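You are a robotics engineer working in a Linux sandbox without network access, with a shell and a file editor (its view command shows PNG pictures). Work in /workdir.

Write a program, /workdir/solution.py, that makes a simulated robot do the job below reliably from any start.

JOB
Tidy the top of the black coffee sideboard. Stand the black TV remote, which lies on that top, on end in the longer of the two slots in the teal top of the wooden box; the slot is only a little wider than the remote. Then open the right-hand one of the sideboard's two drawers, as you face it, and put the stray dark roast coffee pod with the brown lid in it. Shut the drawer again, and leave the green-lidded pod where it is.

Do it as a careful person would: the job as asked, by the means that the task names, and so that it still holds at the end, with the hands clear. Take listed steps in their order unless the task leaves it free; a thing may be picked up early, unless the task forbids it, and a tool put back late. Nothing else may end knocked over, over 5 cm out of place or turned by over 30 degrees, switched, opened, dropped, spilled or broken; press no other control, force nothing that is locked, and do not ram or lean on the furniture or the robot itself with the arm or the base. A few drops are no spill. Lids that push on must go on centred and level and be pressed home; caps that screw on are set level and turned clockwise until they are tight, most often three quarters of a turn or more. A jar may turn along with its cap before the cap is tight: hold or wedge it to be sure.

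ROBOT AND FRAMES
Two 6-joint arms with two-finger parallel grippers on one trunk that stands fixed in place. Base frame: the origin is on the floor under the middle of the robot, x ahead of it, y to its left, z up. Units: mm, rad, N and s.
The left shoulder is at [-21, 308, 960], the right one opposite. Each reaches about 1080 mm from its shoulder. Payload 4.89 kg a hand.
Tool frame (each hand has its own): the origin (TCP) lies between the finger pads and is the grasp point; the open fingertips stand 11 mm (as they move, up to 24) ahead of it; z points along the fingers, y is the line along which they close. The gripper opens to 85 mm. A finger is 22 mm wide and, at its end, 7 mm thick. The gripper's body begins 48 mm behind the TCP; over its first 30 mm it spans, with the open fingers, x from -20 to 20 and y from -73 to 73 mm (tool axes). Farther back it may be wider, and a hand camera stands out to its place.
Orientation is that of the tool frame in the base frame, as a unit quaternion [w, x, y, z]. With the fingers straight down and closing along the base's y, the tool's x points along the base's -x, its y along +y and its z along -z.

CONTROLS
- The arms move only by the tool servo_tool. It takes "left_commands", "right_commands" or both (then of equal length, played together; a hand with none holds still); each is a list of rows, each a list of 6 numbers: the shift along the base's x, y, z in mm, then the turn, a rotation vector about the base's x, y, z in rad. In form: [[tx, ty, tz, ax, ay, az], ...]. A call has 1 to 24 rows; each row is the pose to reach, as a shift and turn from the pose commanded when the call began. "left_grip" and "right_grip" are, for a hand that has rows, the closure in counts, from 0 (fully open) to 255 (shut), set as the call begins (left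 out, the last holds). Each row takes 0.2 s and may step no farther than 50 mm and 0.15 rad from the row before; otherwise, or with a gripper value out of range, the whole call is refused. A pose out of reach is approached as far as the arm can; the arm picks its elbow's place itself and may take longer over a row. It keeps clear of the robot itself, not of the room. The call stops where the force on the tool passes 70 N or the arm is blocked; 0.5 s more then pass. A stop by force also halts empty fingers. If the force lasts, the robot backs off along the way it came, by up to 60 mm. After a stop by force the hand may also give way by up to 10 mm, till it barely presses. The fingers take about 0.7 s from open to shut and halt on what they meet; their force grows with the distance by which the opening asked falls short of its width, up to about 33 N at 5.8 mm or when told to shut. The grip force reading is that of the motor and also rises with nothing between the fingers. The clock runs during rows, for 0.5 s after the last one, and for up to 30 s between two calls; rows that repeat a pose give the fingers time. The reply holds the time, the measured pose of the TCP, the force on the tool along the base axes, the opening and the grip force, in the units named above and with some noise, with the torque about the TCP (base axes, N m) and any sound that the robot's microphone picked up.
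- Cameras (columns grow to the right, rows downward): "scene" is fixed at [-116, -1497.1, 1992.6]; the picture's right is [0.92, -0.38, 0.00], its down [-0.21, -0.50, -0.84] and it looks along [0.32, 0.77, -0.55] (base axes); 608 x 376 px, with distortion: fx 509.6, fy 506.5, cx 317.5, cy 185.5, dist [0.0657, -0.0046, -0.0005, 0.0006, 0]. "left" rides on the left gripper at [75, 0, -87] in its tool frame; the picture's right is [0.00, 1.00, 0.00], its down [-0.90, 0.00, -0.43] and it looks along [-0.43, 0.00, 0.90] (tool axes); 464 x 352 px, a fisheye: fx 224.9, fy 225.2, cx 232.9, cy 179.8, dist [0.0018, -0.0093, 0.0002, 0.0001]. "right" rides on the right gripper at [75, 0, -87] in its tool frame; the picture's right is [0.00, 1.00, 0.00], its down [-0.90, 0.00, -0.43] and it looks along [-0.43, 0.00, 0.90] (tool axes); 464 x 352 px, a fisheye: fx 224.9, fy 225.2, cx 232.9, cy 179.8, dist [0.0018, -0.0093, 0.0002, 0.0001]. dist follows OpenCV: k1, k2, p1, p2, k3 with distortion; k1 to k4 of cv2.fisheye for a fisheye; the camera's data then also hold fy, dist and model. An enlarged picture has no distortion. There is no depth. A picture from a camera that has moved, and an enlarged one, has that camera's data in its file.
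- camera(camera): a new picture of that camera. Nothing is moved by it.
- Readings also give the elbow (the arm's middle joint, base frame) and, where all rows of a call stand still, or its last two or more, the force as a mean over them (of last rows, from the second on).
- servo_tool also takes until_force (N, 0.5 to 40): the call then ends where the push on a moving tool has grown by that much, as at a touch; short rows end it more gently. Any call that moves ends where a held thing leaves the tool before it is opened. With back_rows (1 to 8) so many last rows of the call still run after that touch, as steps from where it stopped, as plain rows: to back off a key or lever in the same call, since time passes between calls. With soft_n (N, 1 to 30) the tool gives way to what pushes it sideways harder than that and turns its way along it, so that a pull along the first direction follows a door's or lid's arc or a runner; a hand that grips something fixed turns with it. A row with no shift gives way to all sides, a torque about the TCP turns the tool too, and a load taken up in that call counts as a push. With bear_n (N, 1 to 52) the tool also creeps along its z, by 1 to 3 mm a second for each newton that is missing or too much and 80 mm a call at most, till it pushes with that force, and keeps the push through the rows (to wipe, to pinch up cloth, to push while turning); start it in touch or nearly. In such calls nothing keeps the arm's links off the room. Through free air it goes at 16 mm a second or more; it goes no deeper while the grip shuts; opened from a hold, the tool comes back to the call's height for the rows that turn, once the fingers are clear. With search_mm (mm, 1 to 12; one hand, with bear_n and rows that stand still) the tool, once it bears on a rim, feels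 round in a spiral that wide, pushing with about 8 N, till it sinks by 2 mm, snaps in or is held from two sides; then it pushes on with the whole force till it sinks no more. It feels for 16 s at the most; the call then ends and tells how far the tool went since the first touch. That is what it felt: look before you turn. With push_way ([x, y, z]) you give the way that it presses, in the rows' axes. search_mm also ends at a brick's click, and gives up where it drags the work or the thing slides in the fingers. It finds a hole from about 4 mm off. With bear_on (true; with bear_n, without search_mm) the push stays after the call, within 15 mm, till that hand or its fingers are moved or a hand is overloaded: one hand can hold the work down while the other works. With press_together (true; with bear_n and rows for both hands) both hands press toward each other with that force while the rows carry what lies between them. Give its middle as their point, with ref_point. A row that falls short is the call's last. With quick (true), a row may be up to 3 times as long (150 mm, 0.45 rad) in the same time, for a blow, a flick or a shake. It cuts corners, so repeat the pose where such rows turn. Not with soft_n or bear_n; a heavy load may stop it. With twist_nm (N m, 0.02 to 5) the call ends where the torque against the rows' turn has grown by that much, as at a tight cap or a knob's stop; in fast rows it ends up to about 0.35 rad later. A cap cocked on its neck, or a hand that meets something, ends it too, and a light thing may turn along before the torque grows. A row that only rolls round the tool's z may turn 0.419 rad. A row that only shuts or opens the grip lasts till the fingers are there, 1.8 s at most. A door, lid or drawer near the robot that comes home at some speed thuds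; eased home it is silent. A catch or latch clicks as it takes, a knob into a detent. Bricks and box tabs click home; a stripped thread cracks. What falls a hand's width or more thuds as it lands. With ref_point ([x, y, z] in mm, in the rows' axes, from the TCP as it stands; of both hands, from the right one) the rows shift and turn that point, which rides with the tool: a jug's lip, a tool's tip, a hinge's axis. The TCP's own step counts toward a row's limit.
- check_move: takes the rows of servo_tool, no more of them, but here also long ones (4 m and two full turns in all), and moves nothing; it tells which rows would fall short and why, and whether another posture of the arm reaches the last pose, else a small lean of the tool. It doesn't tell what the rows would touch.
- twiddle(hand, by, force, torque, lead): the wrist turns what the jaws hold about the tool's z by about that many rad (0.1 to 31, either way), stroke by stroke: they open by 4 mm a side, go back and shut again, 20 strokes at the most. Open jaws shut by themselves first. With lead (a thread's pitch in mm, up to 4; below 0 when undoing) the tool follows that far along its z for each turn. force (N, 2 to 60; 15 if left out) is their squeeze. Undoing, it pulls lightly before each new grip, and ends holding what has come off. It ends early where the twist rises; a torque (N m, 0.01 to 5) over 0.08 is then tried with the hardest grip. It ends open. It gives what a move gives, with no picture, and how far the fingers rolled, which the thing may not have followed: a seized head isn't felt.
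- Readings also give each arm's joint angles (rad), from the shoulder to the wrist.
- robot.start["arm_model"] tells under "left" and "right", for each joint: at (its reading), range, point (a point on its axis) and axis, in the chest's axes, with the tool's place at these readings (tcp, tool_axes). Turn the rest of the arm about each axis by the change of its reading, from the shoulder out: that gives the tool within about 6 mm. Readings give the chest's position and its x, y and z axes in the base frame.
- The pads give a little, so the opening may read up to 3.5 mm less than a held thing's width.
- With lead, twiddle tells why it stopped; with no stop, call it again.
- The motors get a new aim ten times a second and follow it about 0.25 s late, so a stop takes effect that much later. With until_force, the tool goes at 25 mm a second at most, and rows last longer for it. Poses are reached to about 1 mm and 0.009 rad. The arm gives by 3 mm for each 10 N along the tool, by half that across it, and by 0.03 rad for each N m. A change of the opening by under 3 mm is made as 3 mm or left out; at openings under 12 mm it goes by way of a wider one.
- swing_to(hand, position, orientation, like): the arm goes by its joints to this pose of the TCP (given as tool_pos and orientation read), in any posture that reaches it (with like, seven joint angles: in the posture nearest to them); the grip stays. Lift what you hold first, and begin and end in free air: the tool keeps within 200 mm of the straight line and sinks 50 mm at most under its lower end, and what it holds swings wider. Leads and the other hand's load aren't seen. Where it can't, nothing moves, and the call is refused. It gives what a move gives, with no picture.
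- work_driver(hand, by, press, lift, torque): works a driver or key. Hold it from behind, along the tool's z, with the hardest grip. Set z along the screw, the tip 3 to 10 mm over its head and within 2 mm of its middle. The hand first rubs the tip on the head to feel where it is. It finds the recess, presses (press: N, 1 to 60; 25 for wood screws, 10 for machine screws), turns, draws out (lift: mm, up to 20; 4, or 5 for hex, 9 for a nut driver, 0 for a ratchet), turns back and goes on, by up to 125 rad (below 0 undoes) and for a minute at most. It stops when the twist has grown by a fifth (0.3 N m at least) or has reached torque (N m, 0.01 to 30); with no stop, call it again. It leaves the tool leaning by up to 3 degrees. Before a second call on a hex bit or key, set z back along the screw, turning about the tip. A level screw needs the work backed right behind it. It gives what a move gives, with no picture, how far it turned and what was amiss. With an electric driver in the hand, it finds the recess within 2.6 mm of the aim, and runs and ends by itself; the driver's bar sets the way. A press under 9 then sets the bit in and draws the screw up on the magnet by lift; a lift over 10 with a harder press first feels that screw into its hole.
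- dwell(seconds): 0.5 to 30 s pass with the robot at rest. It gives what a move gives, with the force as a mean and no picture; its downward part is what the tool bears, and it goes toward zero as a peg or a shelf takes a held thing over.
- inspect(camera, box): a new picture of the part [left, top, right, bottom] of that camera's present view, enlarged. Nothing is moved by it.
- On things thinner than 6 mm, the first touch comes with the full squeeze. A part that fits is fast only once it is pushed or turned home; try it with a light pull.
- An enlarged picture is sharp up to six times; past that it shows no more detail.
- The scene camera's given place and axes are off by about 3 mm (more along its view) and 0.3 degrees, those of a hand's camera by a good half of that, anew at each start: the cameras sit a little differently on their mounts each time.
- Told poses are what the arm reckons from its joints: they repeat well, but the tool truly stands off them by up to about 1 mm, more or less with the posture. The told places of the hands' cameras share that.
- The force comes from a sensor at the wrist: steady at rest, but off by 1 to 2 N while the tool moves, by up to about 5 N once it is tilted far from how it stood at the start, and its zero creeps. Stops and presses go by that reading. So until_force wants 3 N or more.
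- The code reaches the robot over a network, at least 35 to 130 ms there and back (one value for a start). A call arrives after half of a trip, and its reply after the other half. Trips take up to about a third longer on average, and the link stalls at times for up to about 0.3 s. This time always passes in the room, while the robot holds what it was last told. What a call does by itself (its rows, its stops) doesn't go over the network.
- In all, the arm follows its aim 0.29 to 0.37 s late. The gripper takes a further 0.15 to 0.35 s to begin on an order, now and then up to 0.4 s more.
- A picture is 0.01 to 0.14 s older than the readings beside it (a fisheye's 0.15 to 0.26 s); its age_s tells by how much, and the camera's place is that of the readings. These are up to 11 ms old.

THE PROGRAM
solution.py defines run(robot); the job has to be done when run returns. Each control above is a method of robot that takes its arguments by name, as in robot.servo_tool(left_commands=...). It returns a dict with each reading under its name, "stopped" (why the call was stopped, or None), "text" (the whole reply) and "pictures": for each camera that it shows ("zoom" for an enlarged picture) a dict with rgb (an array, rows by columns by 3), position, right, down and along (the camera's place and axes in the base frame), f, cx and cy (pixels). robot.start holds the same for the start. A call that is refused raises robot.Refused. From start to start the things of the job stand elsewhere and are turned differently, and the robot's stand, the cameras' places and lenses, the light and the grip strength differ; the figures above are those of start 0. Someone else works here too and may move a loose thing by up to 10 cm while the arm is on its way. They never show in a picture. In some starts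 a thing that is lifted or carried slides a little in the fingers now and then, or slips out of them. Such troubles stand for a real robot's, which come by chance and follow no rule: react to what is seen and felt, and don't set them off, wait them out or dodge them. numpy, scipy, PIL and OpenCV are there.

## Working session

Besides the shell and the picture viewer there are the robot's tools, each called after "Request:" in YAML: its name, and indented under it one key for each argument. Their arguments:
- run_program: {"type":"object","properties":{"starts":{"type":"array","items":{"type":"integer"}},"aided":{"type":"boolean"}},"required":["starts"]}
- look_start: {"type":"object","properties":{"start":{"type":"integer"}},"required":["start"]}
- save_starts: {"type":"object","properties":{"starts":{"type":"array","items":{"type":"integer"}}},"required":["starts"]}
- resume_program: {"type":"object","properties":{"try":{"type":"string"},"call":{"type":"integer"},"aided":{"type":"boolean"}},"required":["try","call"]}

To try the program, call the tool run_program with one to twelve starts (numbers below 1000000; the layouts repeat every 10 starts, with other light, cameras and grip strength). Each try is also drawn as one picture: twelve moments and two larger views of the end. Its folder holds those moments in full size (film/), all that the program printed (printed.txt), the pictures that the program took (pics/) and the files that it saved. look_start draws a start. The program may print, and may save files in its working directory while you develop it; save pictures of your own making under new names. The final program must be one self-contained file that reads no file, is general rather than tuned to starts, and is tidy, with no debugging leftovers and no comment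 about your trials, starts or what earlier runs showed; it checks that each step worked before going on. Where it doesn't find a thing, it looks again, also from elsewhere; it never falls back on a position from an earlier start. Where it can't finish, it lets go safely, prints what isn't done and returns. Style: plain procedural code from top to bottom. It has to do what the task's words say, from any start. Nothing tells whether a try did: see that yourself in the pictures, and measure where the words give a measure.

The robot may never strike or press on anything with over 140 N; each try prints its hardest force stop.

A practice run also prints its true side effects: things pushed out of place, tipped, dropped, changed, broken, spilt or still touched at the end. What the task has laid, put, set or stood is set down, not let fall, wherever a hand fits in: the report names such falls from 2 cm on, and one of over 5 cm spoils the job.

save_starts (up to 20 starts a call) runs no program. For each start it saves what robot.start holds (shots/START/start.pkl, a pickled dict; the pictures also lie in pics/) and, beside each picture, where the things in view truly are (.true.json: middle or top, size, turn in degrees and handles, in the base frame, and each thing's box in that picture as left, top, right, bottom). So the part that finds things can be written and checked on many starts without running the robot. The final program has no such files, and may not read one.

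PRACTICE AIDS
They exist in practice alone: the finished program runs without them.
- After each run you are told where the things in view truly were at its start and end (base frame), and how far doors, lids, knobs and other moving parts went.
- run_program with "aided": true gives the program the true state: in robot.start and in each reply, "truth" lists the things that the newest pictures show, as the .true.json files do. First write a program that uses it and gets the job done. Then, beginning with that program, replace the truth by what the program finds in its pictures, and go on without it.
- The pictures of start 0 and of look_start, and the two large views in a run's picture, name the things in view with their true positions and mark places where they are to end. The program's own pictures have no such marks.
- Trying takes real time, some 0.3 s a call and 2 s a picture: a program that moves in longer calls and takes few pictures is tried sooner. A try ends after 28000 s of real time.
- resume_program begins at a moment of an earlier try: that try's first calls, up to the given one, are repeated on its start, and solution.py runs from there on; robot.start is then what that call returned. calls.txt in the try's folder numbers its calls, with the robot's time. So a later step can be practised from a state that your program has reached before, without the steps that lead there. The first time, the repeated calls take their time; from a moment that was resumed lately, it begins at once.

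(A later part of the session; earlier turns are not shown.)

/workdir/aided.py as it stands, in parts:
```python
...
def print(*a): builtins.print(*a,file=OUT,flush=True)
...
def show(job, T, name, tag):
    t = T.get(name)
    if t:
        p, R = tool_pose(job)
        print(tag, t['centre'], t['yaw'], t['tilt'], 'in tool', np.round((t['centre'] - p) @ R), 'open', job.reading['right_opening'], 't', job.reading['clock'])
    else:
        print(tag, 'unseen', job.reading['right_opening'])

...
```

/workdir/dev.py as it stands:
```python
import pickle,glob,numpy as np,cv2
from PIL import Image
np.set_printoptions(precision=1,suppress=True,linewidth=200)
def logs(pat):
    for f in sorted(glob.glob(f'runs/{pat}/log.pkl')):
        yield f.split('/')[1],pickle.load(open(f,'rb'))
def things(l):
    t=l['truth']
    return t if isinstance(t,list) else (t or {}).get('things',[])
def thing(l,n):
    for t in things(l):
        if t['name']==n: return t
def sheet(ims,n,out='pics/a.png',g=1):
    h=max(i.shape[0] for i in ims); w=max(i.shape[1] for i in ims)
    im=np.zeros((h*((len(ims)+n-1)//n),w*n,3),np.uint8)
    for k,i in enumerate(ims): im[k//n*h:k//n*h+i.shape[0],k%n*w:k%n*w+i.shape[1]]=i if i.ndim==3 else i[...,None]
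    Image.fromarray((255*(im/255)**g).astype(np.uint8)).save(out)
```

View /workdir/pics/a.png

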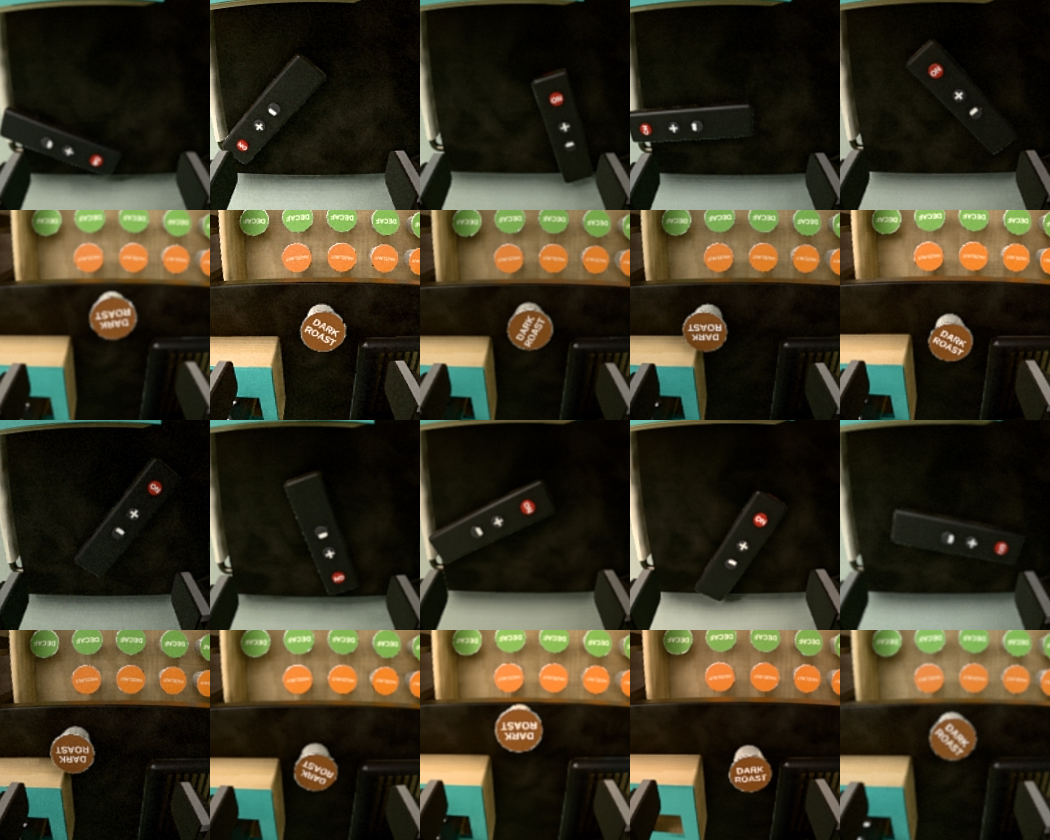

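View /workdir/pics/b.png

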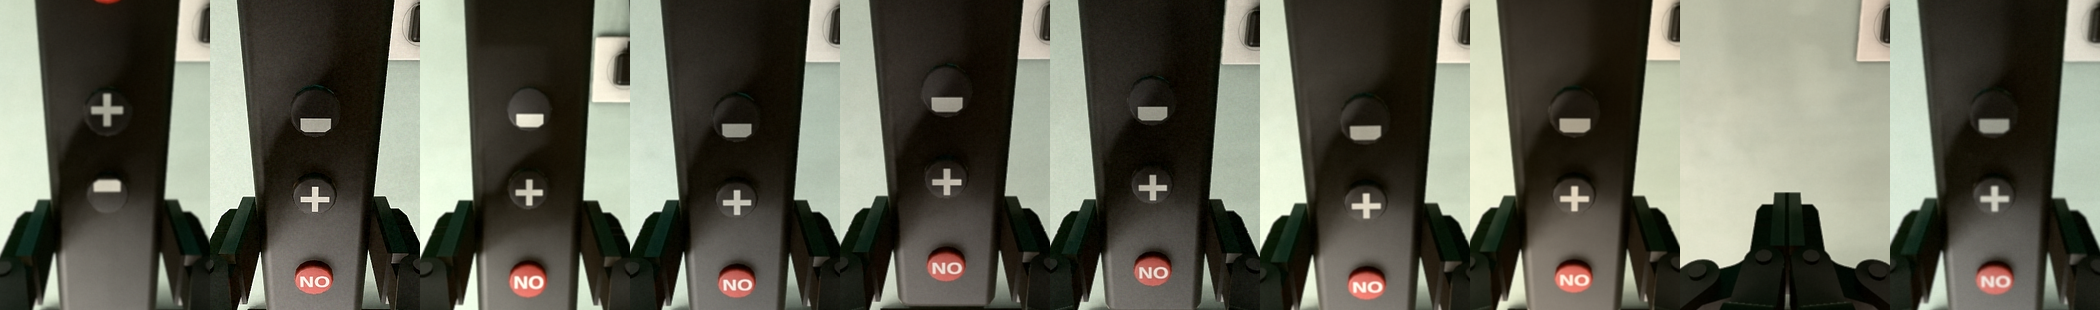

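```bash
cd /workdir; mkdir -p src; cat > src/a_head.py <<'E'
"""Tidy the coffee sideboard: remote into the long slot, stray pod into the right-hand drawer.

The right arm does the work and finds everything with its hand camera. Lengths are in mm and
angles in degrees. A hand pose is (place, yaw, tilt): the fingers always close along a level
line; at tilt 0 they point down, at tilt 90 they point along the yaw with the camera below.
"""
from itertools import permutations, product
from types import SimpleNamespace

import cv2
import numpy as np
from scipy.spatial.transform import Rotation

UP = np.array([0.0, 0.0, 1.0])

# Sizes of the things.
REMOTE_LENGTH, REMOTE_WIDTH, REMOTE_THICKNESS = 170.0, 46.0, 17.0
MARKS_ALONG = np.array([55.0, 15.0, -11.0])  # white marks of the power, plus and minus keys
MARKS_ABOVE = 11.0                           # their height over the remote's middle
POWER_KEY_SIZE = 14.0
BOX_LENGTH, BOX_WIDTH, BOX_HEIGHT, SLOT_DEPTH = 200.0, 110.0, 77.0, 71.0
POD_SIZE, POD_HEIGHT = 49.0, 42.0
KNOB_SIZE, KNOB_SPACING, KNOB_BELOW_TOP = 30.0, 420.0, 105.0
E
cat > src/c_vision.py <<'E'


# ---------------------------------------------------------------- camera geometry

def camera_axes(picture):
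    return np.array([picture['right'], picture['down'], picture['along']])


def fisheye_stretch(picture, angle):
    return 1 + sum(k * angle ** (2 * n + 2) for n, k in enumerate(picture['dist']))


def rays(picture, pixels):
    """Unit directions in the base frame through pixels of a hand camera's picture."""
    flat = (np.reshape(pixels, (-1, 2)) - [picture['cx'], picture['cy']]) / [picture['f'], picture['fy']]
    radius = np.maximum(np.linalg.norm(flat, axis=1), 1e-9)
    angle = radius
    for _ in range(5):
        angle = radius / fisheye_stretch(picture, angle)
    return np.c_[flat * (np.sin(angle) / radius)[:, None], np.cos(angle)] @ camera_axes(picture)


def project(picture, points):
    """Pixels at which points of the base frame show."""
    local = (points - picture['position']) @ camera_axes(picture).T
    radius = np.maximum(np.linalg.norm(local[..., :2], axis=-1), 1e-9)
    angle = np.arctan2(radius, local[..., 2])
    flat = local[..., :2] * (angle * fisheye_stretch(picture, angle) / radius)[..., None]
    return flat * [picture['f'], picture['fy']] + [picture['cx'], picture['cy']]


def on_level(picture, pixels, height):
    """Points where the pixels' rays meet a level plane."""
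    ways = rays(picture, pixels)
    return picture['position'] + ways * (height - picture['position'][2]) / np.minimum(ways[:, 2:], -0.02)


def level_view(picture, middle, yaw, length, width):
    """A level rectangle seen from above at 1 mm a pixel: its colours and its points."""
    along, across = np.mgrid[-length / 2:length / 2 + 1, -width / 2:width / 2 + 1]
    points = middle + np.dstack([along, across, 0 * along]) @ turn(yaw).T
    where = project(picture, points).astype(np.float32)
    return cv2.remap(picture['rgb'], where, None, cv2.INTER_LINEAR), points


def channels(rgb):
    return cv2.split(cv2.GaussianBlur(rgb.astype(np.float32), (0, 0), 0.7))


def disc(size):
    size = int(size) // 2 * 2 + 1
    return cv2.getStructuringElement(cv2.MORPH_ELLIPSE, (size, size))


def morph(image, operation, size):
    return cv2.morphologyEx(image.astype(np.float32), operation, disc(size))


def outlines(mask, least_area):
    """Outer outlines of a mask's patches, largest first."""
    found = cv2.findContours(mask.astype(np.uint8), cv2.RETR_EXTERNAL, cv2.CHAIN_APPROX_NONE)[0]
    return sorted((c for c in found if cv2.contourArea(c) >= least_area), key=cv2.contourArea, reverse=True)


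def filled(outline, shape):
    return cv2.drawContours(np.zeros(shape[:2], np.uint8), [outline], -1, 1, -1) > 0


def rectangle(points):
    """Middle, length, width and yaw of the smallest level rectangle round the points."""
    (x, y), (first, second), yaw = cv2.minAreaRect(points[:, :2].astype(np.float32))
    if first < second:
        first, second, yaw = second, first, yaw + 90
    return np.array([x, y, points[0, 2]]), first, second, yaw


# ---------------------------------------------------------------- finding things in a picture

def teal(rgb):
    red, green, blue = channels(rgb)
    return (green - red > 0.25 * green) & (blue > 0.7 * green) & (blue < 1.2 * green) & (green > 60)


def see_box(picture):
    """The middle of the box's top and of its longer slot, and the yaw across that slot."""
    mask = teal(picture['rgb'])
    eye = picture['position']
    for outline in outlines(mask, 600):
        _, length, width, _ = rectangle(on_level(picture, outline, eye[2] - 100))
        height = eye[2] - 100 * BOX_LENGTH / length
        middle, _, width, yaw = rectangle(on_level(picture, outline, height))
        holes = [rectangle(on_level(picture, hole, height))
                 for hole in outlines(filled(outline, mask.shape) & ~mask, 40)[:2]]
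        if abs(width - BOX_WIDTH) < 12 and len(holes) == 2:
            slot = max(holes, key=lambda hole: hole[1])[0]
            return SimpleNamespace(middle=middle, slot=slot, yaw=yaw % 180 - 90)
    return None


def white_marks(whiteness, size):
    """Centres of the bright marks on a dark ground that are no larger than a key."""
    bright = morph(whiteness, cv2.MORPH_TOPHAT, 1.3 * size)
    peak = morph(bright, cv2.MORPH_DILATE, size)
    marks = []
    for outline in outlines((bright > 0.5 * peak) & (peak > 30), 0.03 * size ** 2):
        if cv2.minEnclosingCircle(outline)[1] < 0.9 * size:
            near = cv2.dilate(filled(outline, bright.shape).astype(np.uint8), disc(3))
            marks.append(centre_of(near * np.maximum(bright - 0.25 * peak, 0)))
    return marks


def centre_of(weights):
    sums = cv2.moments(weights.astype(np.float32))
    return np.array([sums['m10'], sums['m01']]) / max(sums['m00'], 1e-9)


def see_remote(picture):
    """The remote's middle, its axis toward the power key and its face, from its three keys."""
    red, green, blue = channels(picture['rgb'])
    whiteness = np.minimum(green, blue)
    reddish = (red - green > np.maximum(25, 0.3 * red)) & (abs(green - blue) < 0.3 * (red - green))
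    share = (MARKS_ALONG[1] - MARKS_ALONG[2]) / (MARKS_ALONG[0] - MARKS_ALONG[2])
    best, least = None, 1.0
    for outline in outlines(morph(reddish, cv2.MORPH_CLOSE, 5), 20)[:8]:
        hull = cv2.convexHull(outline)
        size = 2 * cv2.minEnclosingCircle(hull)[1] + 1
        if size > 70 or cv2.contourArea(hull) < 0.25 * (size - 1) ** 2:
            continue
        key = cv2.erode(filled(hull, red.shape).astype(np.uint8), disc(0.15 * size)) > 0
        low, high = np.percentile(whiteness[key], [20, 98])
        power = centre_of(key * np.maximum(whiteness - (0.7 * low + 0.3 * high), 0))
        marks = [m for m in white_marks(whiteness, size) if size < np.linalg.norm(m - power) < 7 * size]
        for plus, minus in permutations(marks, 2):
            ways = rays(picture, [power, plus, minus])
            mix = np.linalg.lstsq(ways[::2].T, ways[1], rcond=None)[0]
            if mix.min() <= 0:
                continue
            ends = ways[::2] * (mix / [share, 1 - share])[:, None]
            scale = (MARKS_ALONG[0] - MARKS_ALONG[2]) / np.linalg.norm(ends[0] - ends[1])
            bend = scale * np.linalg.norm(mix @ ways[::2] - ways[1])
            key_size = scale * np.linalg.norm(ends[0]) * size / picture['f']
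            axis = unit(ends[0] - ends[1])
            misfit = np.hypot(bend / 1.5, np.log(key_size / POWER_KEY_SIZE / 1.1) / 0.25)
            if misfit < least and abs(axis @ ways[1]) < 0.8:
                best, least = (picture['position'] + scale * ways[1], axis), misfit
    return best
E
cat > src/b_math.py <<'E'


# ---------------------------------------------------------------- geometry

def unit(vector):
    return vector / np.linalg.norm(vector)


def turn(yaw):
    return Rotation.from_euler('z', yaw, degrees=True).as_matrix()


def attitude(yaw, tilt):
    """The tool's axes as columns."""
    return Rotation.from_euler('ZY', [yaw, 180 - tilt], degrees=True).as_matrix()
E
cat src/a_head.py src/b_math.py src/c_vision.py > vis.py
cat > t1.py <<'E'
from dev import *
from vis import *
import time
def true_remote(l):
    t=thing(l,'tv remote')
    if not t: return None
    return t
for n,L in logs('006_*'):
    out=[]
    for l in L:
        p=l['pic']
        if l['tag'] in('box1','box2','first_right'):
            b=see_box(p)
            out.append(f"{l['tag'][-1]}:{None if b is None else (np.round(b.slot-[630,-261,997],1).tolist(),round(b.yaw,1))}")
    print(n[4:],*out)
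for n,L in logs('006_*'):
    out=[]
    for l in L:
        p=l['pic']
        if l['tag'] in('remote1','remote2','remote3','held0','held3','held4'):
            t0=time.time(); r=see_remote(p); t=true_remote(l)
            if r is None: out.append(l['tag']+':None'); continue
            plus,ax=r
            inc=np.degrees(np.arcsin(abs(ax[2]))) if l['tag']!='held4' else np.degrees(np.arctan2(abs(ax[2]),ax[0]*np.sign(ax[2])))
            side=np.cross(ax,UP) if l['tag'][:4]!='held' or l['tag']=='held0' else np.array([0,1.,0])
            nrm=unit(np.cross(side,ax)); nrm*=np.sign(nrm@(p['position']-plus))
            mid=plus-15*ax-11*nrm
            out.append(f"{l['tag'][-1]}:{np.round(mid-t['centre']).astype(int).tolist()}/{inc-t['tilt']:.1f}")
    print(n[4:],*out,round(time.time()-t0,2))
E
python3 t1.py
```

```text
start0 t:([-13.3, 0.3, 7.3], 0.2) 1:([-3.4, -2.7, 5.8], 0.2) 2:([0.7, -1.3, 3.4], 0.1)
start1 t:([-8.4, -1.0, 5.7], 0.7) 1:([-4.2, -2.7, 6.0], 0.1) 2:([-0.7, -2.4, 3.6], 0.1)
start12 t:([-8.8, -1.6, 3.1], -0.4) 1:([-3.9, -2.0, 3.4], -0.3) 2:([0.5, -1.1, 0.8], -0.3)
start3 t:([-8.8, -1.3, 5.0], 0.4) 1:([-3.7, -1.9, 5.4], -0.3) 2:([0.3, -1.7, 2.1], -0.1)
start4 t:([-10.1, 0.3, 3.0], -0.6) 1:([-5.3, -0.6, 3.8], -0.1) 2:([-1.1, -0.2, 1.6], 0.1)
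start5 t:([-6.0, -2.3, 2.2], 0.3) 1:([-0.5, -3.9, 3.2], -0.1) 2:([3.4, -2.8, -1.2], -0.1)
start6 t:([-9.6, -1.0, 10.1], 0.7) 1:([-2.7, -2.4, 7.4], 0.1) 2:([1.7, -2.5, 5.1], -0.2)
start7 t:([-13.4, -1.1, 4.3], -0.3) 1:([-5.1, -3.3, 3.3], -0.3) 2:([-1.1, -1.9, 2.3], -0.0)
start8 t:([-8.4, -0.1, 1.8], 0.1) 1:([-4.4, -1.1, 3.3], -0.2) 2:([-0.2, -1.0, 1.5], 0.1)
start9 t:([-9.5, 1.9, 5.6], 0.3) 1:([-4.8, -1.7, 6.7], -0.1) 2:([0.9, -1.9, 3.0], 0.1)
start0 1:[-13, 3, 22]/12.0 remote2:None 3:[-1, -1, 2]/7.0 0:[0, -1, 1]/5.2 3:[-65, -9, 38]/20.6 4:[-65, -1, -11]/49.5 0.08
start1 1:[-18, 8, 38]/9.8 2:[-4, 3, 21]/9.6 3:[-4, 3, 12]/5.4 0:[-4, 3, 9]/4.3 3:[-9, -1, 4]/-3.7 4:[-7, -1, -3]/-3.1 0.07
start12 remote1:None 2:[2, 0, 17]/10.7 3:[1, 0, 10]/7.2 0:[0, -1, 6]/4.8 3:[-6, 0, 3]/-4.9 4:[-8, 0, -1]/-6.0 0.06
start3 1:[-17, 8, 36]/13.0 2:[-1, 4, 22]/10.1 3:[0, 3, 11]/5.6 0:[0, 2, 7]/4.2 3:[-7, 0, 3]/-4.4 4:[-7, 0, -2]/-3.6 0.06
start4 remote1:None 2:[5, 6, 21]/10.8 3:[4, 4, 10]/5.8 0:[4, 3, 8]/4.7 3:[-8, 0, 2]/-4.4 4:[-6, 0, -2]/-4.5 0.06
start5 remote1:None 2:[4, 0, 15]/9.1 3:[2, 0, 9]/5.5 0:[2, 0, 4]/3.7 3:[-5, -2, 3]/-3.8 4:[-5, -2, 1]/-3.7 0.05
start6 1:[-21, -5, 45]/12.4 2:[-2, -2, 20]/9.1 3:[-2, -2, 12]/5.2 0:[-3, -2, 9]/4.0 3:[-9, 0, 5]/-3.3 4:[-8, -1, -2]/-3.3 0.06
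start7 remote1:None 2:[4, -6, 17]/9.4 3:[3, -4, 10]/6.0 0:[11, -22, 39]/18.9 3:[-9, -1, 2]/-4.6 4:[-7, -1, -4]/-3.7 0.06
start8 remote1:None 2:[6, -3, 17]/9.6 3:[5, -4, 11]/6.3 0:[4, -3, 6]/4.2 held3:None held4:None 0.0
start9 1:[-13, -5, 28]/12.4 2:[1, -5, 17]/9.3 3:[0, -5, 11]/5.6 0:[0, -4, 7]/4.4 3:[-7, -1, 3]/-4.5 4:[-6, -1, -3]/-3.1 0.05
```

```bash
cd /workdir; cat > t2.py <<'E'
from dev import *
from vis import *
ims=[]
for n,L in logs('006_*'):
    D={l['tag']:l for l in L}
    row=[]
    for tag in ('remote1','remote2','remote3','held0'):
        l=D[tag]; p=l['pic']; t=thing(l,'tv remote')
        c=np.array(t['centre'],float); c[2]=940
        rgb,pts=level_view(p,c,t['yaw']+90,170,60)
        big=cv2.resize(rgb,None,fx=3,fy=3,interpolation=cv2.INTER_CUBIC)
        if tag in('remote1','held0'): ims.append(big[30:350])
        r,g,b=channels(rgb); w=np.minimum(g,b)
        res=[]
        for a in (55,15,-11):
            m=np.zeros_like(w); m[85+a-11:85+a+12,30-12:30+13]=1
            lo,hi=np.percentile(w[m>0],[40,99])
            res.append(centre_of(m*np.maximum(w-(.6*lo+.4*hi),0))[::-1]-[85,30])
        res=np.array(res)
        row.append(f"{res[1,0]-15:5.1f},{res[1,1]:5.1f} d {res[0,0]-res[1,0]:.1f} {res[1,0]-res[2,0]:.1f} |")
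    print(n[4:].ljust(8),*row)
sheet(ims[:10],10)
E
python3 t2.py
```

```text
start0     0.6, -0.9 d 39.3 27.1 |  -0.7, -0.0 d 39.3 27.1 |   0.1,  0.6 d 38.9 27.0 |  -0.5, -0.2 d 39.3 27.3 |
start1     2.5, -1.1 d 40.0 27.4 |   1.2, -0.9 d 39.7 27.4 |   0.9, -1.0 d 39.9 27.6 |   1.1, -0.9 d 40.4 27.9 |
start12    1.4,  1.2 d 38.7 27.1 |   2.0,  0.2 d 38.9 27.0 |   2.6,  0.5 d 38.9 27.1 |   2.4,  0.9 d 39.0 26.9 |
start3     3.2,  1.2 d 39.0 27.4 |   3.1, -0.2 d 39.6 27.4 |   2.5,  0.2 d 39.5 27.3 |   2.5, -0.1 d 39.5 27.3 |
start4     1.8, -0.9 d 39.2 27.1 |  -1.1, -0.6 d 39.1 27.3 |  -0.8, -0.3 d 39.1 27.2 |  -0.1, -0.0 d 39.2 27.4 |
start5    -2.4,  1.2 d 38.8 27.0 |   2.3, -2.8 d 38.7 26.7 |   2.6, -1.3 d 38.9 26.8 |   1.6, -1.1 d 38.6 26.5 |
start6     3.1, -2.5 d 39.4 27.5 |   3.7, -1.3 d 39.6 27.3 |   2.8, -1.2 d 40.1 27.6 |   2.8, -1.5 d 40.5 27.9 |
start7     0.4,  2.8 d 39.1 27.0 |  -1.2, -1.0 d 39.0 27.1 |  -0.8, -0.9 d 38.9 27.0 |  -0.5, -0.3 d 39.1 26.9 |
start8     1.0,  0.7 d 39.4 27.0 |  -1.1, -0.1 d 38.9 27.0 |  -1.1,  1.0 d 38.9 27.1 |  -1.1,  0.4 d 38.9 26.9 |
start9     0.5, -0.0 d 39.1 27.1 |   1.1, -2.0 d 39.1 26.9 |   0.4, -1.3 d 39.4 27.1 |   1.0, -1.0 d 39.2 27.1 |
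```

View /workdir/pics/a.png

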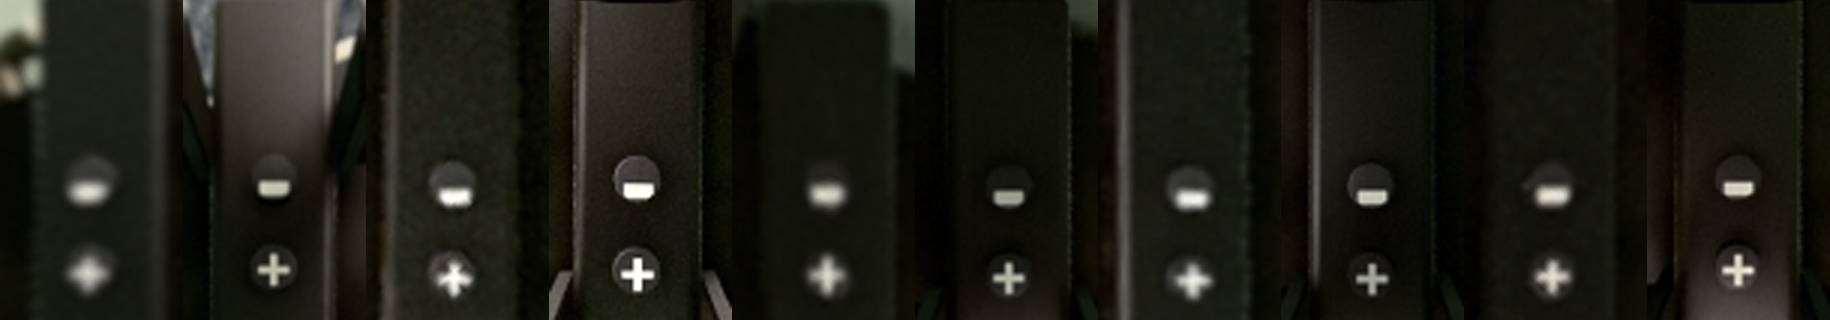

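```bash
cd /workdir; sed -i 's/np.array(\[55.0, 15.0, -11.0\])/np.array([55.0, 15.8, -11.4])/' src/a_head.py; cat src/a_head.py src/b_math.py src/c_vision.py > vis.py; sed -i 's/plus-15\*ax/plus-15.8*ax/' t1.py; python3 t1.py | tail -10
python3 - <<'E'
from dev import *
from vis import *
ims=[]
for n,tag in (('0','held4'),('0','remote2'),('7','held0'),('4','remote1')):
    L=next(logs('006_start'+n))[1]; p={l['tag']:l for l in L}[tag]['pic']
    im=p['rgb'].copy(); r=see_remote(p)
    if r:
        for a in MARKS_ALONG-15.8: cv2.circle(im,np.int32(project(p,r[0]+a*r[1])),3,(0,255,0),1)
    ims.append(im[:,110:350])
sheet(ims,4)
E
```

```text
start0 remote1:None remote2:None 3:[-1, -1, 0]/0.1 0:[0, -1, 0]/0.0 3:[-63, -10, 38]/21.5 4:[-63, -1, -9]/47.3 0.07
start1 1:[3, -3, -3]/2.7 2:[0, -1, 2]/0.4 3:[-1, 0, 2]/1.0 0:[-1, 0, 2]/0.5 3:[-40, -1, 11]/-15.5 4:[1, -1, 1]/1.8 0.07
start12 1:[3, 0, -4]/1.6 2:[-1, -1, -1]/0.3 3:[-2, -1, 0]/0.1 0:[-2, -1, -2]/1.0 3:[1, 0, 0]/0.9 4:[0, 0, 1]/-0.2 0.05
start3 1:[1, -2, 2]/0.6 2:[0, -2, 3]/0.1 3:[0, -2, 0]/0.8 0:[0, -2, -1]/0.7 3:[2, 0, 1]/0.7 4:[1, 0, 2]/1.5 0.05
start4 1:[-1, 0, 1]/0.2 2:[2, 2, 2]/0.9 3:[1, 1, 0]/0.7 0:[1, 1, 0]/0.1 3:[-39, 0, 9]/-16.0 4:[1, 0, 1]/0.5 0.06
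start5 1:[3, -3, -1]/0.0 2:[-1, 4, -4]/1.3 3:[-2, 3, -2]/1.1 0:[16, -11, 33]/15.9 3:[4, -2, 0]/1.4 4:[3, -2, 5]/1.6 0.05
start6 1:[1, -2, 5]/0.6 2:[3, 0, 1]/0.9 3:[2, 0, 2]/1.2 0:[1, -1, 1]/0.7 3:[-40, 0, 12]/-14.8 4:[-1, -1, 2]/1.6 0.06
start7 1:[-3, -1, 1]/1.1 2:[1, -1, -1]/0.8 3:[1, 0, -1]/0.6 0:[10, -20, 35]/16.3 3:[-40, -1, 9]/-16.5 4:[1, -1, 0]/1.3 0.06
start8 1:[-3, 0, 4]/2.1 2:[1, -1, -1]/0.6 3:[1, -2, 0]/0.1 0:[19, -12, 35]/16.5 3:[12, -1, -6]/2.5 held4:None 0.0
start9 remote1:None remote2:None 3:[-4, -24, 52]/21.9 0:[-4, -22, 36]/16.7 3:[2, -1, 0]/0.5 4:[2, -1, 1]/2.1 0.05
```

View /workdir/pics/a.png

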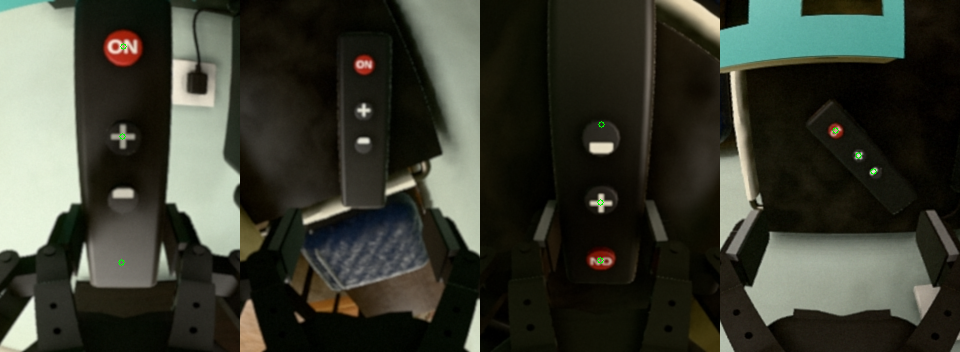

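```bash
cd /workdir; ls -la . src runs; cat src/a_head.py src/b_math.py src/c_vision.py
```

```text
.:
total 100
drwxr-xr-x  7 agent agent  4096 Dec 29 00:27 .
drwxr-xr-x 22 root  root   4096 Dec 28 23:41 ..
-rw-r--r--  1 agent agent 12467 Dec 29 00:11 aided.py
-rw-r--r--  1 agent agent  1260 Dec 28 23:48 base.py
-rw-r--r--  1 agent agent  1709 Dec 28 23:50 cam.py
-rw-r--r--  1 agent agent   760 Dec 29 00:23 dev.py
-rw-r--r--  1 agent agent   517 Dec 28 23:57 drawbox.py
-rw-r--r--  1 agent agent   310 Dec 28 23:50 mont.py
drwxr-xr-x  2 agent agent  4096 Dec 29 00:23 pics
drwxr-xr-x 16 agent agent  4096 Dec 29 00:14 runs
drwxr-xr-x 22 agent agent  4096 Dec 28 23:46 shots
-rw-r--r--  1 agent agent 12467 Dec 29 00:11 solution.py
drwxr-xr-x  2 agent agent  4096 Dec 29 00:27 src
drwxr-xr-x  3 agent agent  4096 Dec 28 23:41 start0
-rw-r--r--  1 agent agent   638 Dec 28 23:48 summ.py
-rw-r--r--  1 agent agent  1240 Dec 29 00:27 t1.py
-rw-r--r--  1 agent agent   925 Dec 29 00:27 t2.py
-rw-r--r--  1 agent agent  8002 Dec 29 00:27 vis.py

runs:
total 64
drwxr-xr-x 16 agent agent 4096 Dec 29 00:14 .
drwxr-xr-x  7 agent agent 4096 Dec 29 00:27 ..
drwxr-xr-x  3 agent agent 4096 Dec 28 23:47 002_start1
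drwxr-xr-x  4 agent agent 4096 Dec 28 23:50 003_start0
drwxr-xr-x  4 agent agent 4096 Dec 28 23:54 004_start1
drwxr-xr-x  4 agent agent 4096 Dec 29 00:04 005_start2
drwxr-xr-x  4 agent agent 4096 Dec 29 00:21 006_start0
drwxr-xr-x  4 agent agent 4096 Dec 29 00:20 006_start1
drwxr-xr-x  4 agent agent 4096 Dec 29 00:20 006_start12
drwxr-xr-x  4 agent agent 4096 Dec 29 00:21 006_start3
drwxr-xr-x  4 agent agent 4096 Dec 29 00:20 006_start4
drwxr-xr-x  4 agent agent 4096 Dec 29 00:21 006_start5
drwxr-xr-x  4 agent agent 4096 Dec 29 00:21 006_start6
drwxr-xr-x  4 agent agent 4096 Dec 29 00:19 006_start7
drwxr-xr-x  4 agent agent 4096 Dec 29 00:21 006_start8
drwxr-xr-x  4 agent agent 4096 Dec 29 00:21 006_start9

src:
total 24
drwxr-xr-x 2 agent agent 4096 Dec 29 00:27 .
drwxr-xr-x 7 agent agent 4096 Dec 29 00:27 ..
-rw-r--r-- 1 agent agent 1022 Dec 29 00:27 a_head.py
-rw-r--r-- 1 agent agent  371 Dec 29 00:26 b_math.py
-rw-r--r-- 1 agent agent 6609 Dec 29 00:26 c_vision.py
"""Tidy the coffee sideboard: remote into the long slot, stray pod into the right-hand drawer.

The right arm does the work and finds everything with its hand camera. Lengths are in mm and
angles in degrees. A hand pose is (place, yaw, tilt): the fingers always close along a level
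line; at tilt 0 they point down, at tilt 90 they point along the yaw with the camera below.
"""
from itertools import permutations, product
from types import SimpleNamespace

import cv2
import numpy as np
from scipy.spatial.transform import Rotation

UP = np.array([0.0, 0.0, 1.0])

# Sizes of the things.
REMOTE_LENGTH, REMOTE_WIDTH, REMOTE_THICKNESS = 170.0, 46.0, 17.0
MARKS_ALONG = np.array([55.0, 15.8, -11.4])  # white marks of the power, plus and minus keys
MARKS_ABOVE = 11.0                           # their height over the remote's middle
POWER_KEY_SIZE = 14.0
BOX_LENGTH, BOX_WIDTH, BOX_HEIGHT, SLOT_DEPTH = 200.0, 110.0, 77.0, 71.0
POD_SIZE, POD_HEIGHT = 49.0, 42.0
KNOB_SIZE, KNOB_SPACING, KNOB_BELOW_TOP = 30.0, 420.0, 105.0


# ---------------------------------------------------------------- geometry

def unit(vector):
    return vector / np.linalg.norm(vector)


def turn(yaw):
    return Rotation.from_euler('z', yaw, degrees=True).as_matrix()


def attitude(yaw, tilt):
    """The tool's axes as columns."""
    return Rotation.from_euler('ZY', [yaw, 180 - tilt], degrees=True).as_matrix()


# ---------------------------------------------------------------- camera geometry

def camera_axes(picture):
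    return np.array([picture['right'], picture['down'], picture['along']])


def fisheye_stretch(picture, angle):
    return 1 + sum(k * angle ** (2 * n + 2) for n, k in enumerate(picture['dist']))


def rays(picture, pixels):
    """Unit directions in the base frame through pixels of a hand camera's picture."""
    flat = (np.reshape(pixels, (-1, 2)) - [picture['cx'], picture['cy']]) / [picture['f'], picture['fy']]
    radius = np.maximum(np.linalg.norm(flat, axis=1), 1e-9)
    angle = radius
    for _ in range(5):
        angle = radius / fisheye_stretch(picture, angle)
    return np.c_[flat * (np.sin(angle) / radius)[:, None], np.cos(angle)] @ camera_axes(picture)


def project(picture, points):
    """Pixels at which points of the base frame show."""
    local = (points - picture['position']) @ camera_axes(picture).T
    radius = np.maximum(np.linalg.norm(local[..., :2], axis=-1), 1e-9)
    angle = np.arctan2(radius, local[..., 2])
    flat = local[..., :2] * (angle * fisheye_stretch(picture, angle) / radius)[..., None]
    return flat * [picture['f'], picture['fy']] + [picture['cx'], picture['cy']]


def on_level(picture, pixels, height):
    """Points where the pixels' rays meet a level plane."""
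    ways = rays(picture, pixels)
    return picture['position'] + ways * (height - picture['position'][2]) / np.minimum(ways[:, 2:], -0.02)


def level_view(picture, middle, yaw, length, width):
    """A level rectangle seen from above at 1 mm a pixel: its colours and its points."""
    along, across = np.mgrid[-length / 2:length / 2 + 1, -width / 2:width / 2 + 1]
    points = middle + np.dstack([along, across, 0 * along]) @ turn(yaw).T
    where = project(picture, points).astype(np.float32)
    return cv2.remap(picture['rgb'], where, None, cv2.INTER_LINEAR), points


def channels(rgb):
    return cv2.split(cv2.GaussianBlur(rgb.astype(np.float32), (0, 0), 0.7))


def disc(size):
    size = int(size) // 2 * 2 + 1
    return cv2.getStructuringElement(cv2.MORPH_ELLIPSE, (size, size))


def morph(image, operation, size):
    return cv2.morphologyEx(image.astype(np.float32), operation, disc(size))


def outlines(mask, least_area):
    """Outer outlines of a mask's patches, largest first."""
    found = cv2.findContours(mask.astype(np.uint8), cv2.RETR_EXTERNAL, cv2.CHAIN_APPROX_NONE)[0]
    return sorted((c for c in found if cv2.contourArea(c) >= least_area), key=cv2.contourArea, reverse=True)


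def filled(outline, shape):
    return cv2.drawContours(np.zeros(shape[:2], np.uint8), [outline], -1, 1, -1) > 0


def rectangle(points):
    """Middle, length, width and yaw of the smallest level rectangle round the points."""
    (x, y), (first, second), yaw = cv2.minAreaRect(points[:, :2].astype(np.float32))
    if first < second:
        first, second, yaw = second, first, yaw + 90
    return np.array([x, y, points[0, 2]]), first, second, yaw


# ---------------------------------------------------------------- finding things in a picture

def teal(rgb):
    red, green, blue = channels(rgb)
    return (green - red > 0.25 * green) & (blue > 0.7 * green) & (blue < 1.2 * green) & (green > 60)


def see_box(picture):
    """The middle of the box's top and of its longer slot, and the yaw across that slot."""
    mask = teal(picture['rgb'])
    eye = picture['position']
    for outline in outlines(mask, 600):
        _, length, width, _ = rectangle(on_level(picture, outline, eye[2] - 100))
        height = eye[2] - 100 * BOX_LENGTH / length
        middle, _, width, yaw = rectangle(on_level(picture, outline, height))
        holes = [rectangle(on_level(picture, hole, height))
                 for hole in outlines(filled(outline, mask.shape) & ~mask, 40)[:2]]
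        if abs(width - BOX_WIDTH) < 12 and len(holes) == 2:
            slot = max(holes, key=lambda hole: hole[1])[0]
            return SimpleNamespace(middle=middle, slot=slot, yaw=yaw % 180 - 90)
    return None


def white_marks(whiteness, size):
    """Centres of the bright marks on a dark ground that are no larger than a key."""
    bright = morph(whiteness, cv2.MORPH_TOPHAT, 1.3 * size)
    peak = morph(bright, cv2.MORPH_DILATE, size)
    marks = []
    for outline in outlines((bright > 0.5 * peak) & (peak > 30), 0.03 * size ** 2):
        if cv2.minEnclosingCircle(outline)[1] < 0.9 * size:
            near = cv2.dilate(filled(outline, bright.shape).astype(np.uint8), disc(3))
            marks.append(centre_of(near * np.maximum(bright - 0.25 * peak, 0)))
    return marks


def centre_of(weights):
    sums = cv2.moments(weights.astype(np.float32))
    return np.array([sums['m10'], sums['m01']]) / max(sums['m00'], 1e-9)


def see_remote(picture):
    """The remote's middle, its axis toward the power key and its face, from its three keys."""
    red, green, blue = channels(picture['rgb'])
    whiteness = np.minimum(green, blue)
    reddish = (red - green > np.maximum(25, 0.3 * red)) & (abs(green - blue) < 0.3 * (red - green))
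    share = (MARKS_ALONG[1] - MARKS_ALONG[2]) / (MARKS_ALONG[0] - MARKS_ALONG[2])
    best, least = None, 1.0
    for outline in outlines(morph(reddish, cv2.MORPH_CLOSE, 5), 20)[:8]:
        hull = cv2.convexHull(outline)
        size = 2 * cv2.minEnclosingCircle(hull)[1] + 1
        if size > 70 or cv2.contourArea(hull) < 0.25 * (size - 1) ** 2:
            continue
        key = cv2.erode(filled(hull, red.shape).astype(np.uint8), disc(0.15 * size)) > 0
        low, high = np.percentile(whiteness[key], [20, 98])
        power = centre_of(key * np.maximum(whiteness - (0.7 * low + 0.3 * high), 0))
        marks = [m for m in white_marks(whiteness, size) if size < np.linalg.norm(m - power) < 7 * size]
        for plus, minus in permutations(marks, 2):
            ways = rays(picture, [power, plus, minus])
            mix = np.linalg.lstsq(ways[::2].T, ways[1], rcond=None)[0]
            if mix.min() <= 0:
                continue
            ends = ways[::2] * (mix / [share, 1 - share])[:, None]
            scale = (MARKS_ALONG[0] - MARKS_ALONG[2]) / np.linalg.norm(ends[0] - ends[1])
            bend = scale * np.linalg.norm(mix @ ways[::2] - ways[1])
            key_size = scale * np.linalg.norm(ends[0]) * size / picture['f']
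            axis = unit(ends[0] - ends[1])
            misfit = np.hypot(bend / 1.5, np.log(key_size / POWER_KEY_SIZE / 1.1) / 0.25)
            if misfit < least and abs(axis @ ways[1]) < 0.8:
                best, least = (picture['position'] + scale * ways[1], axis), misfit
    return best
```

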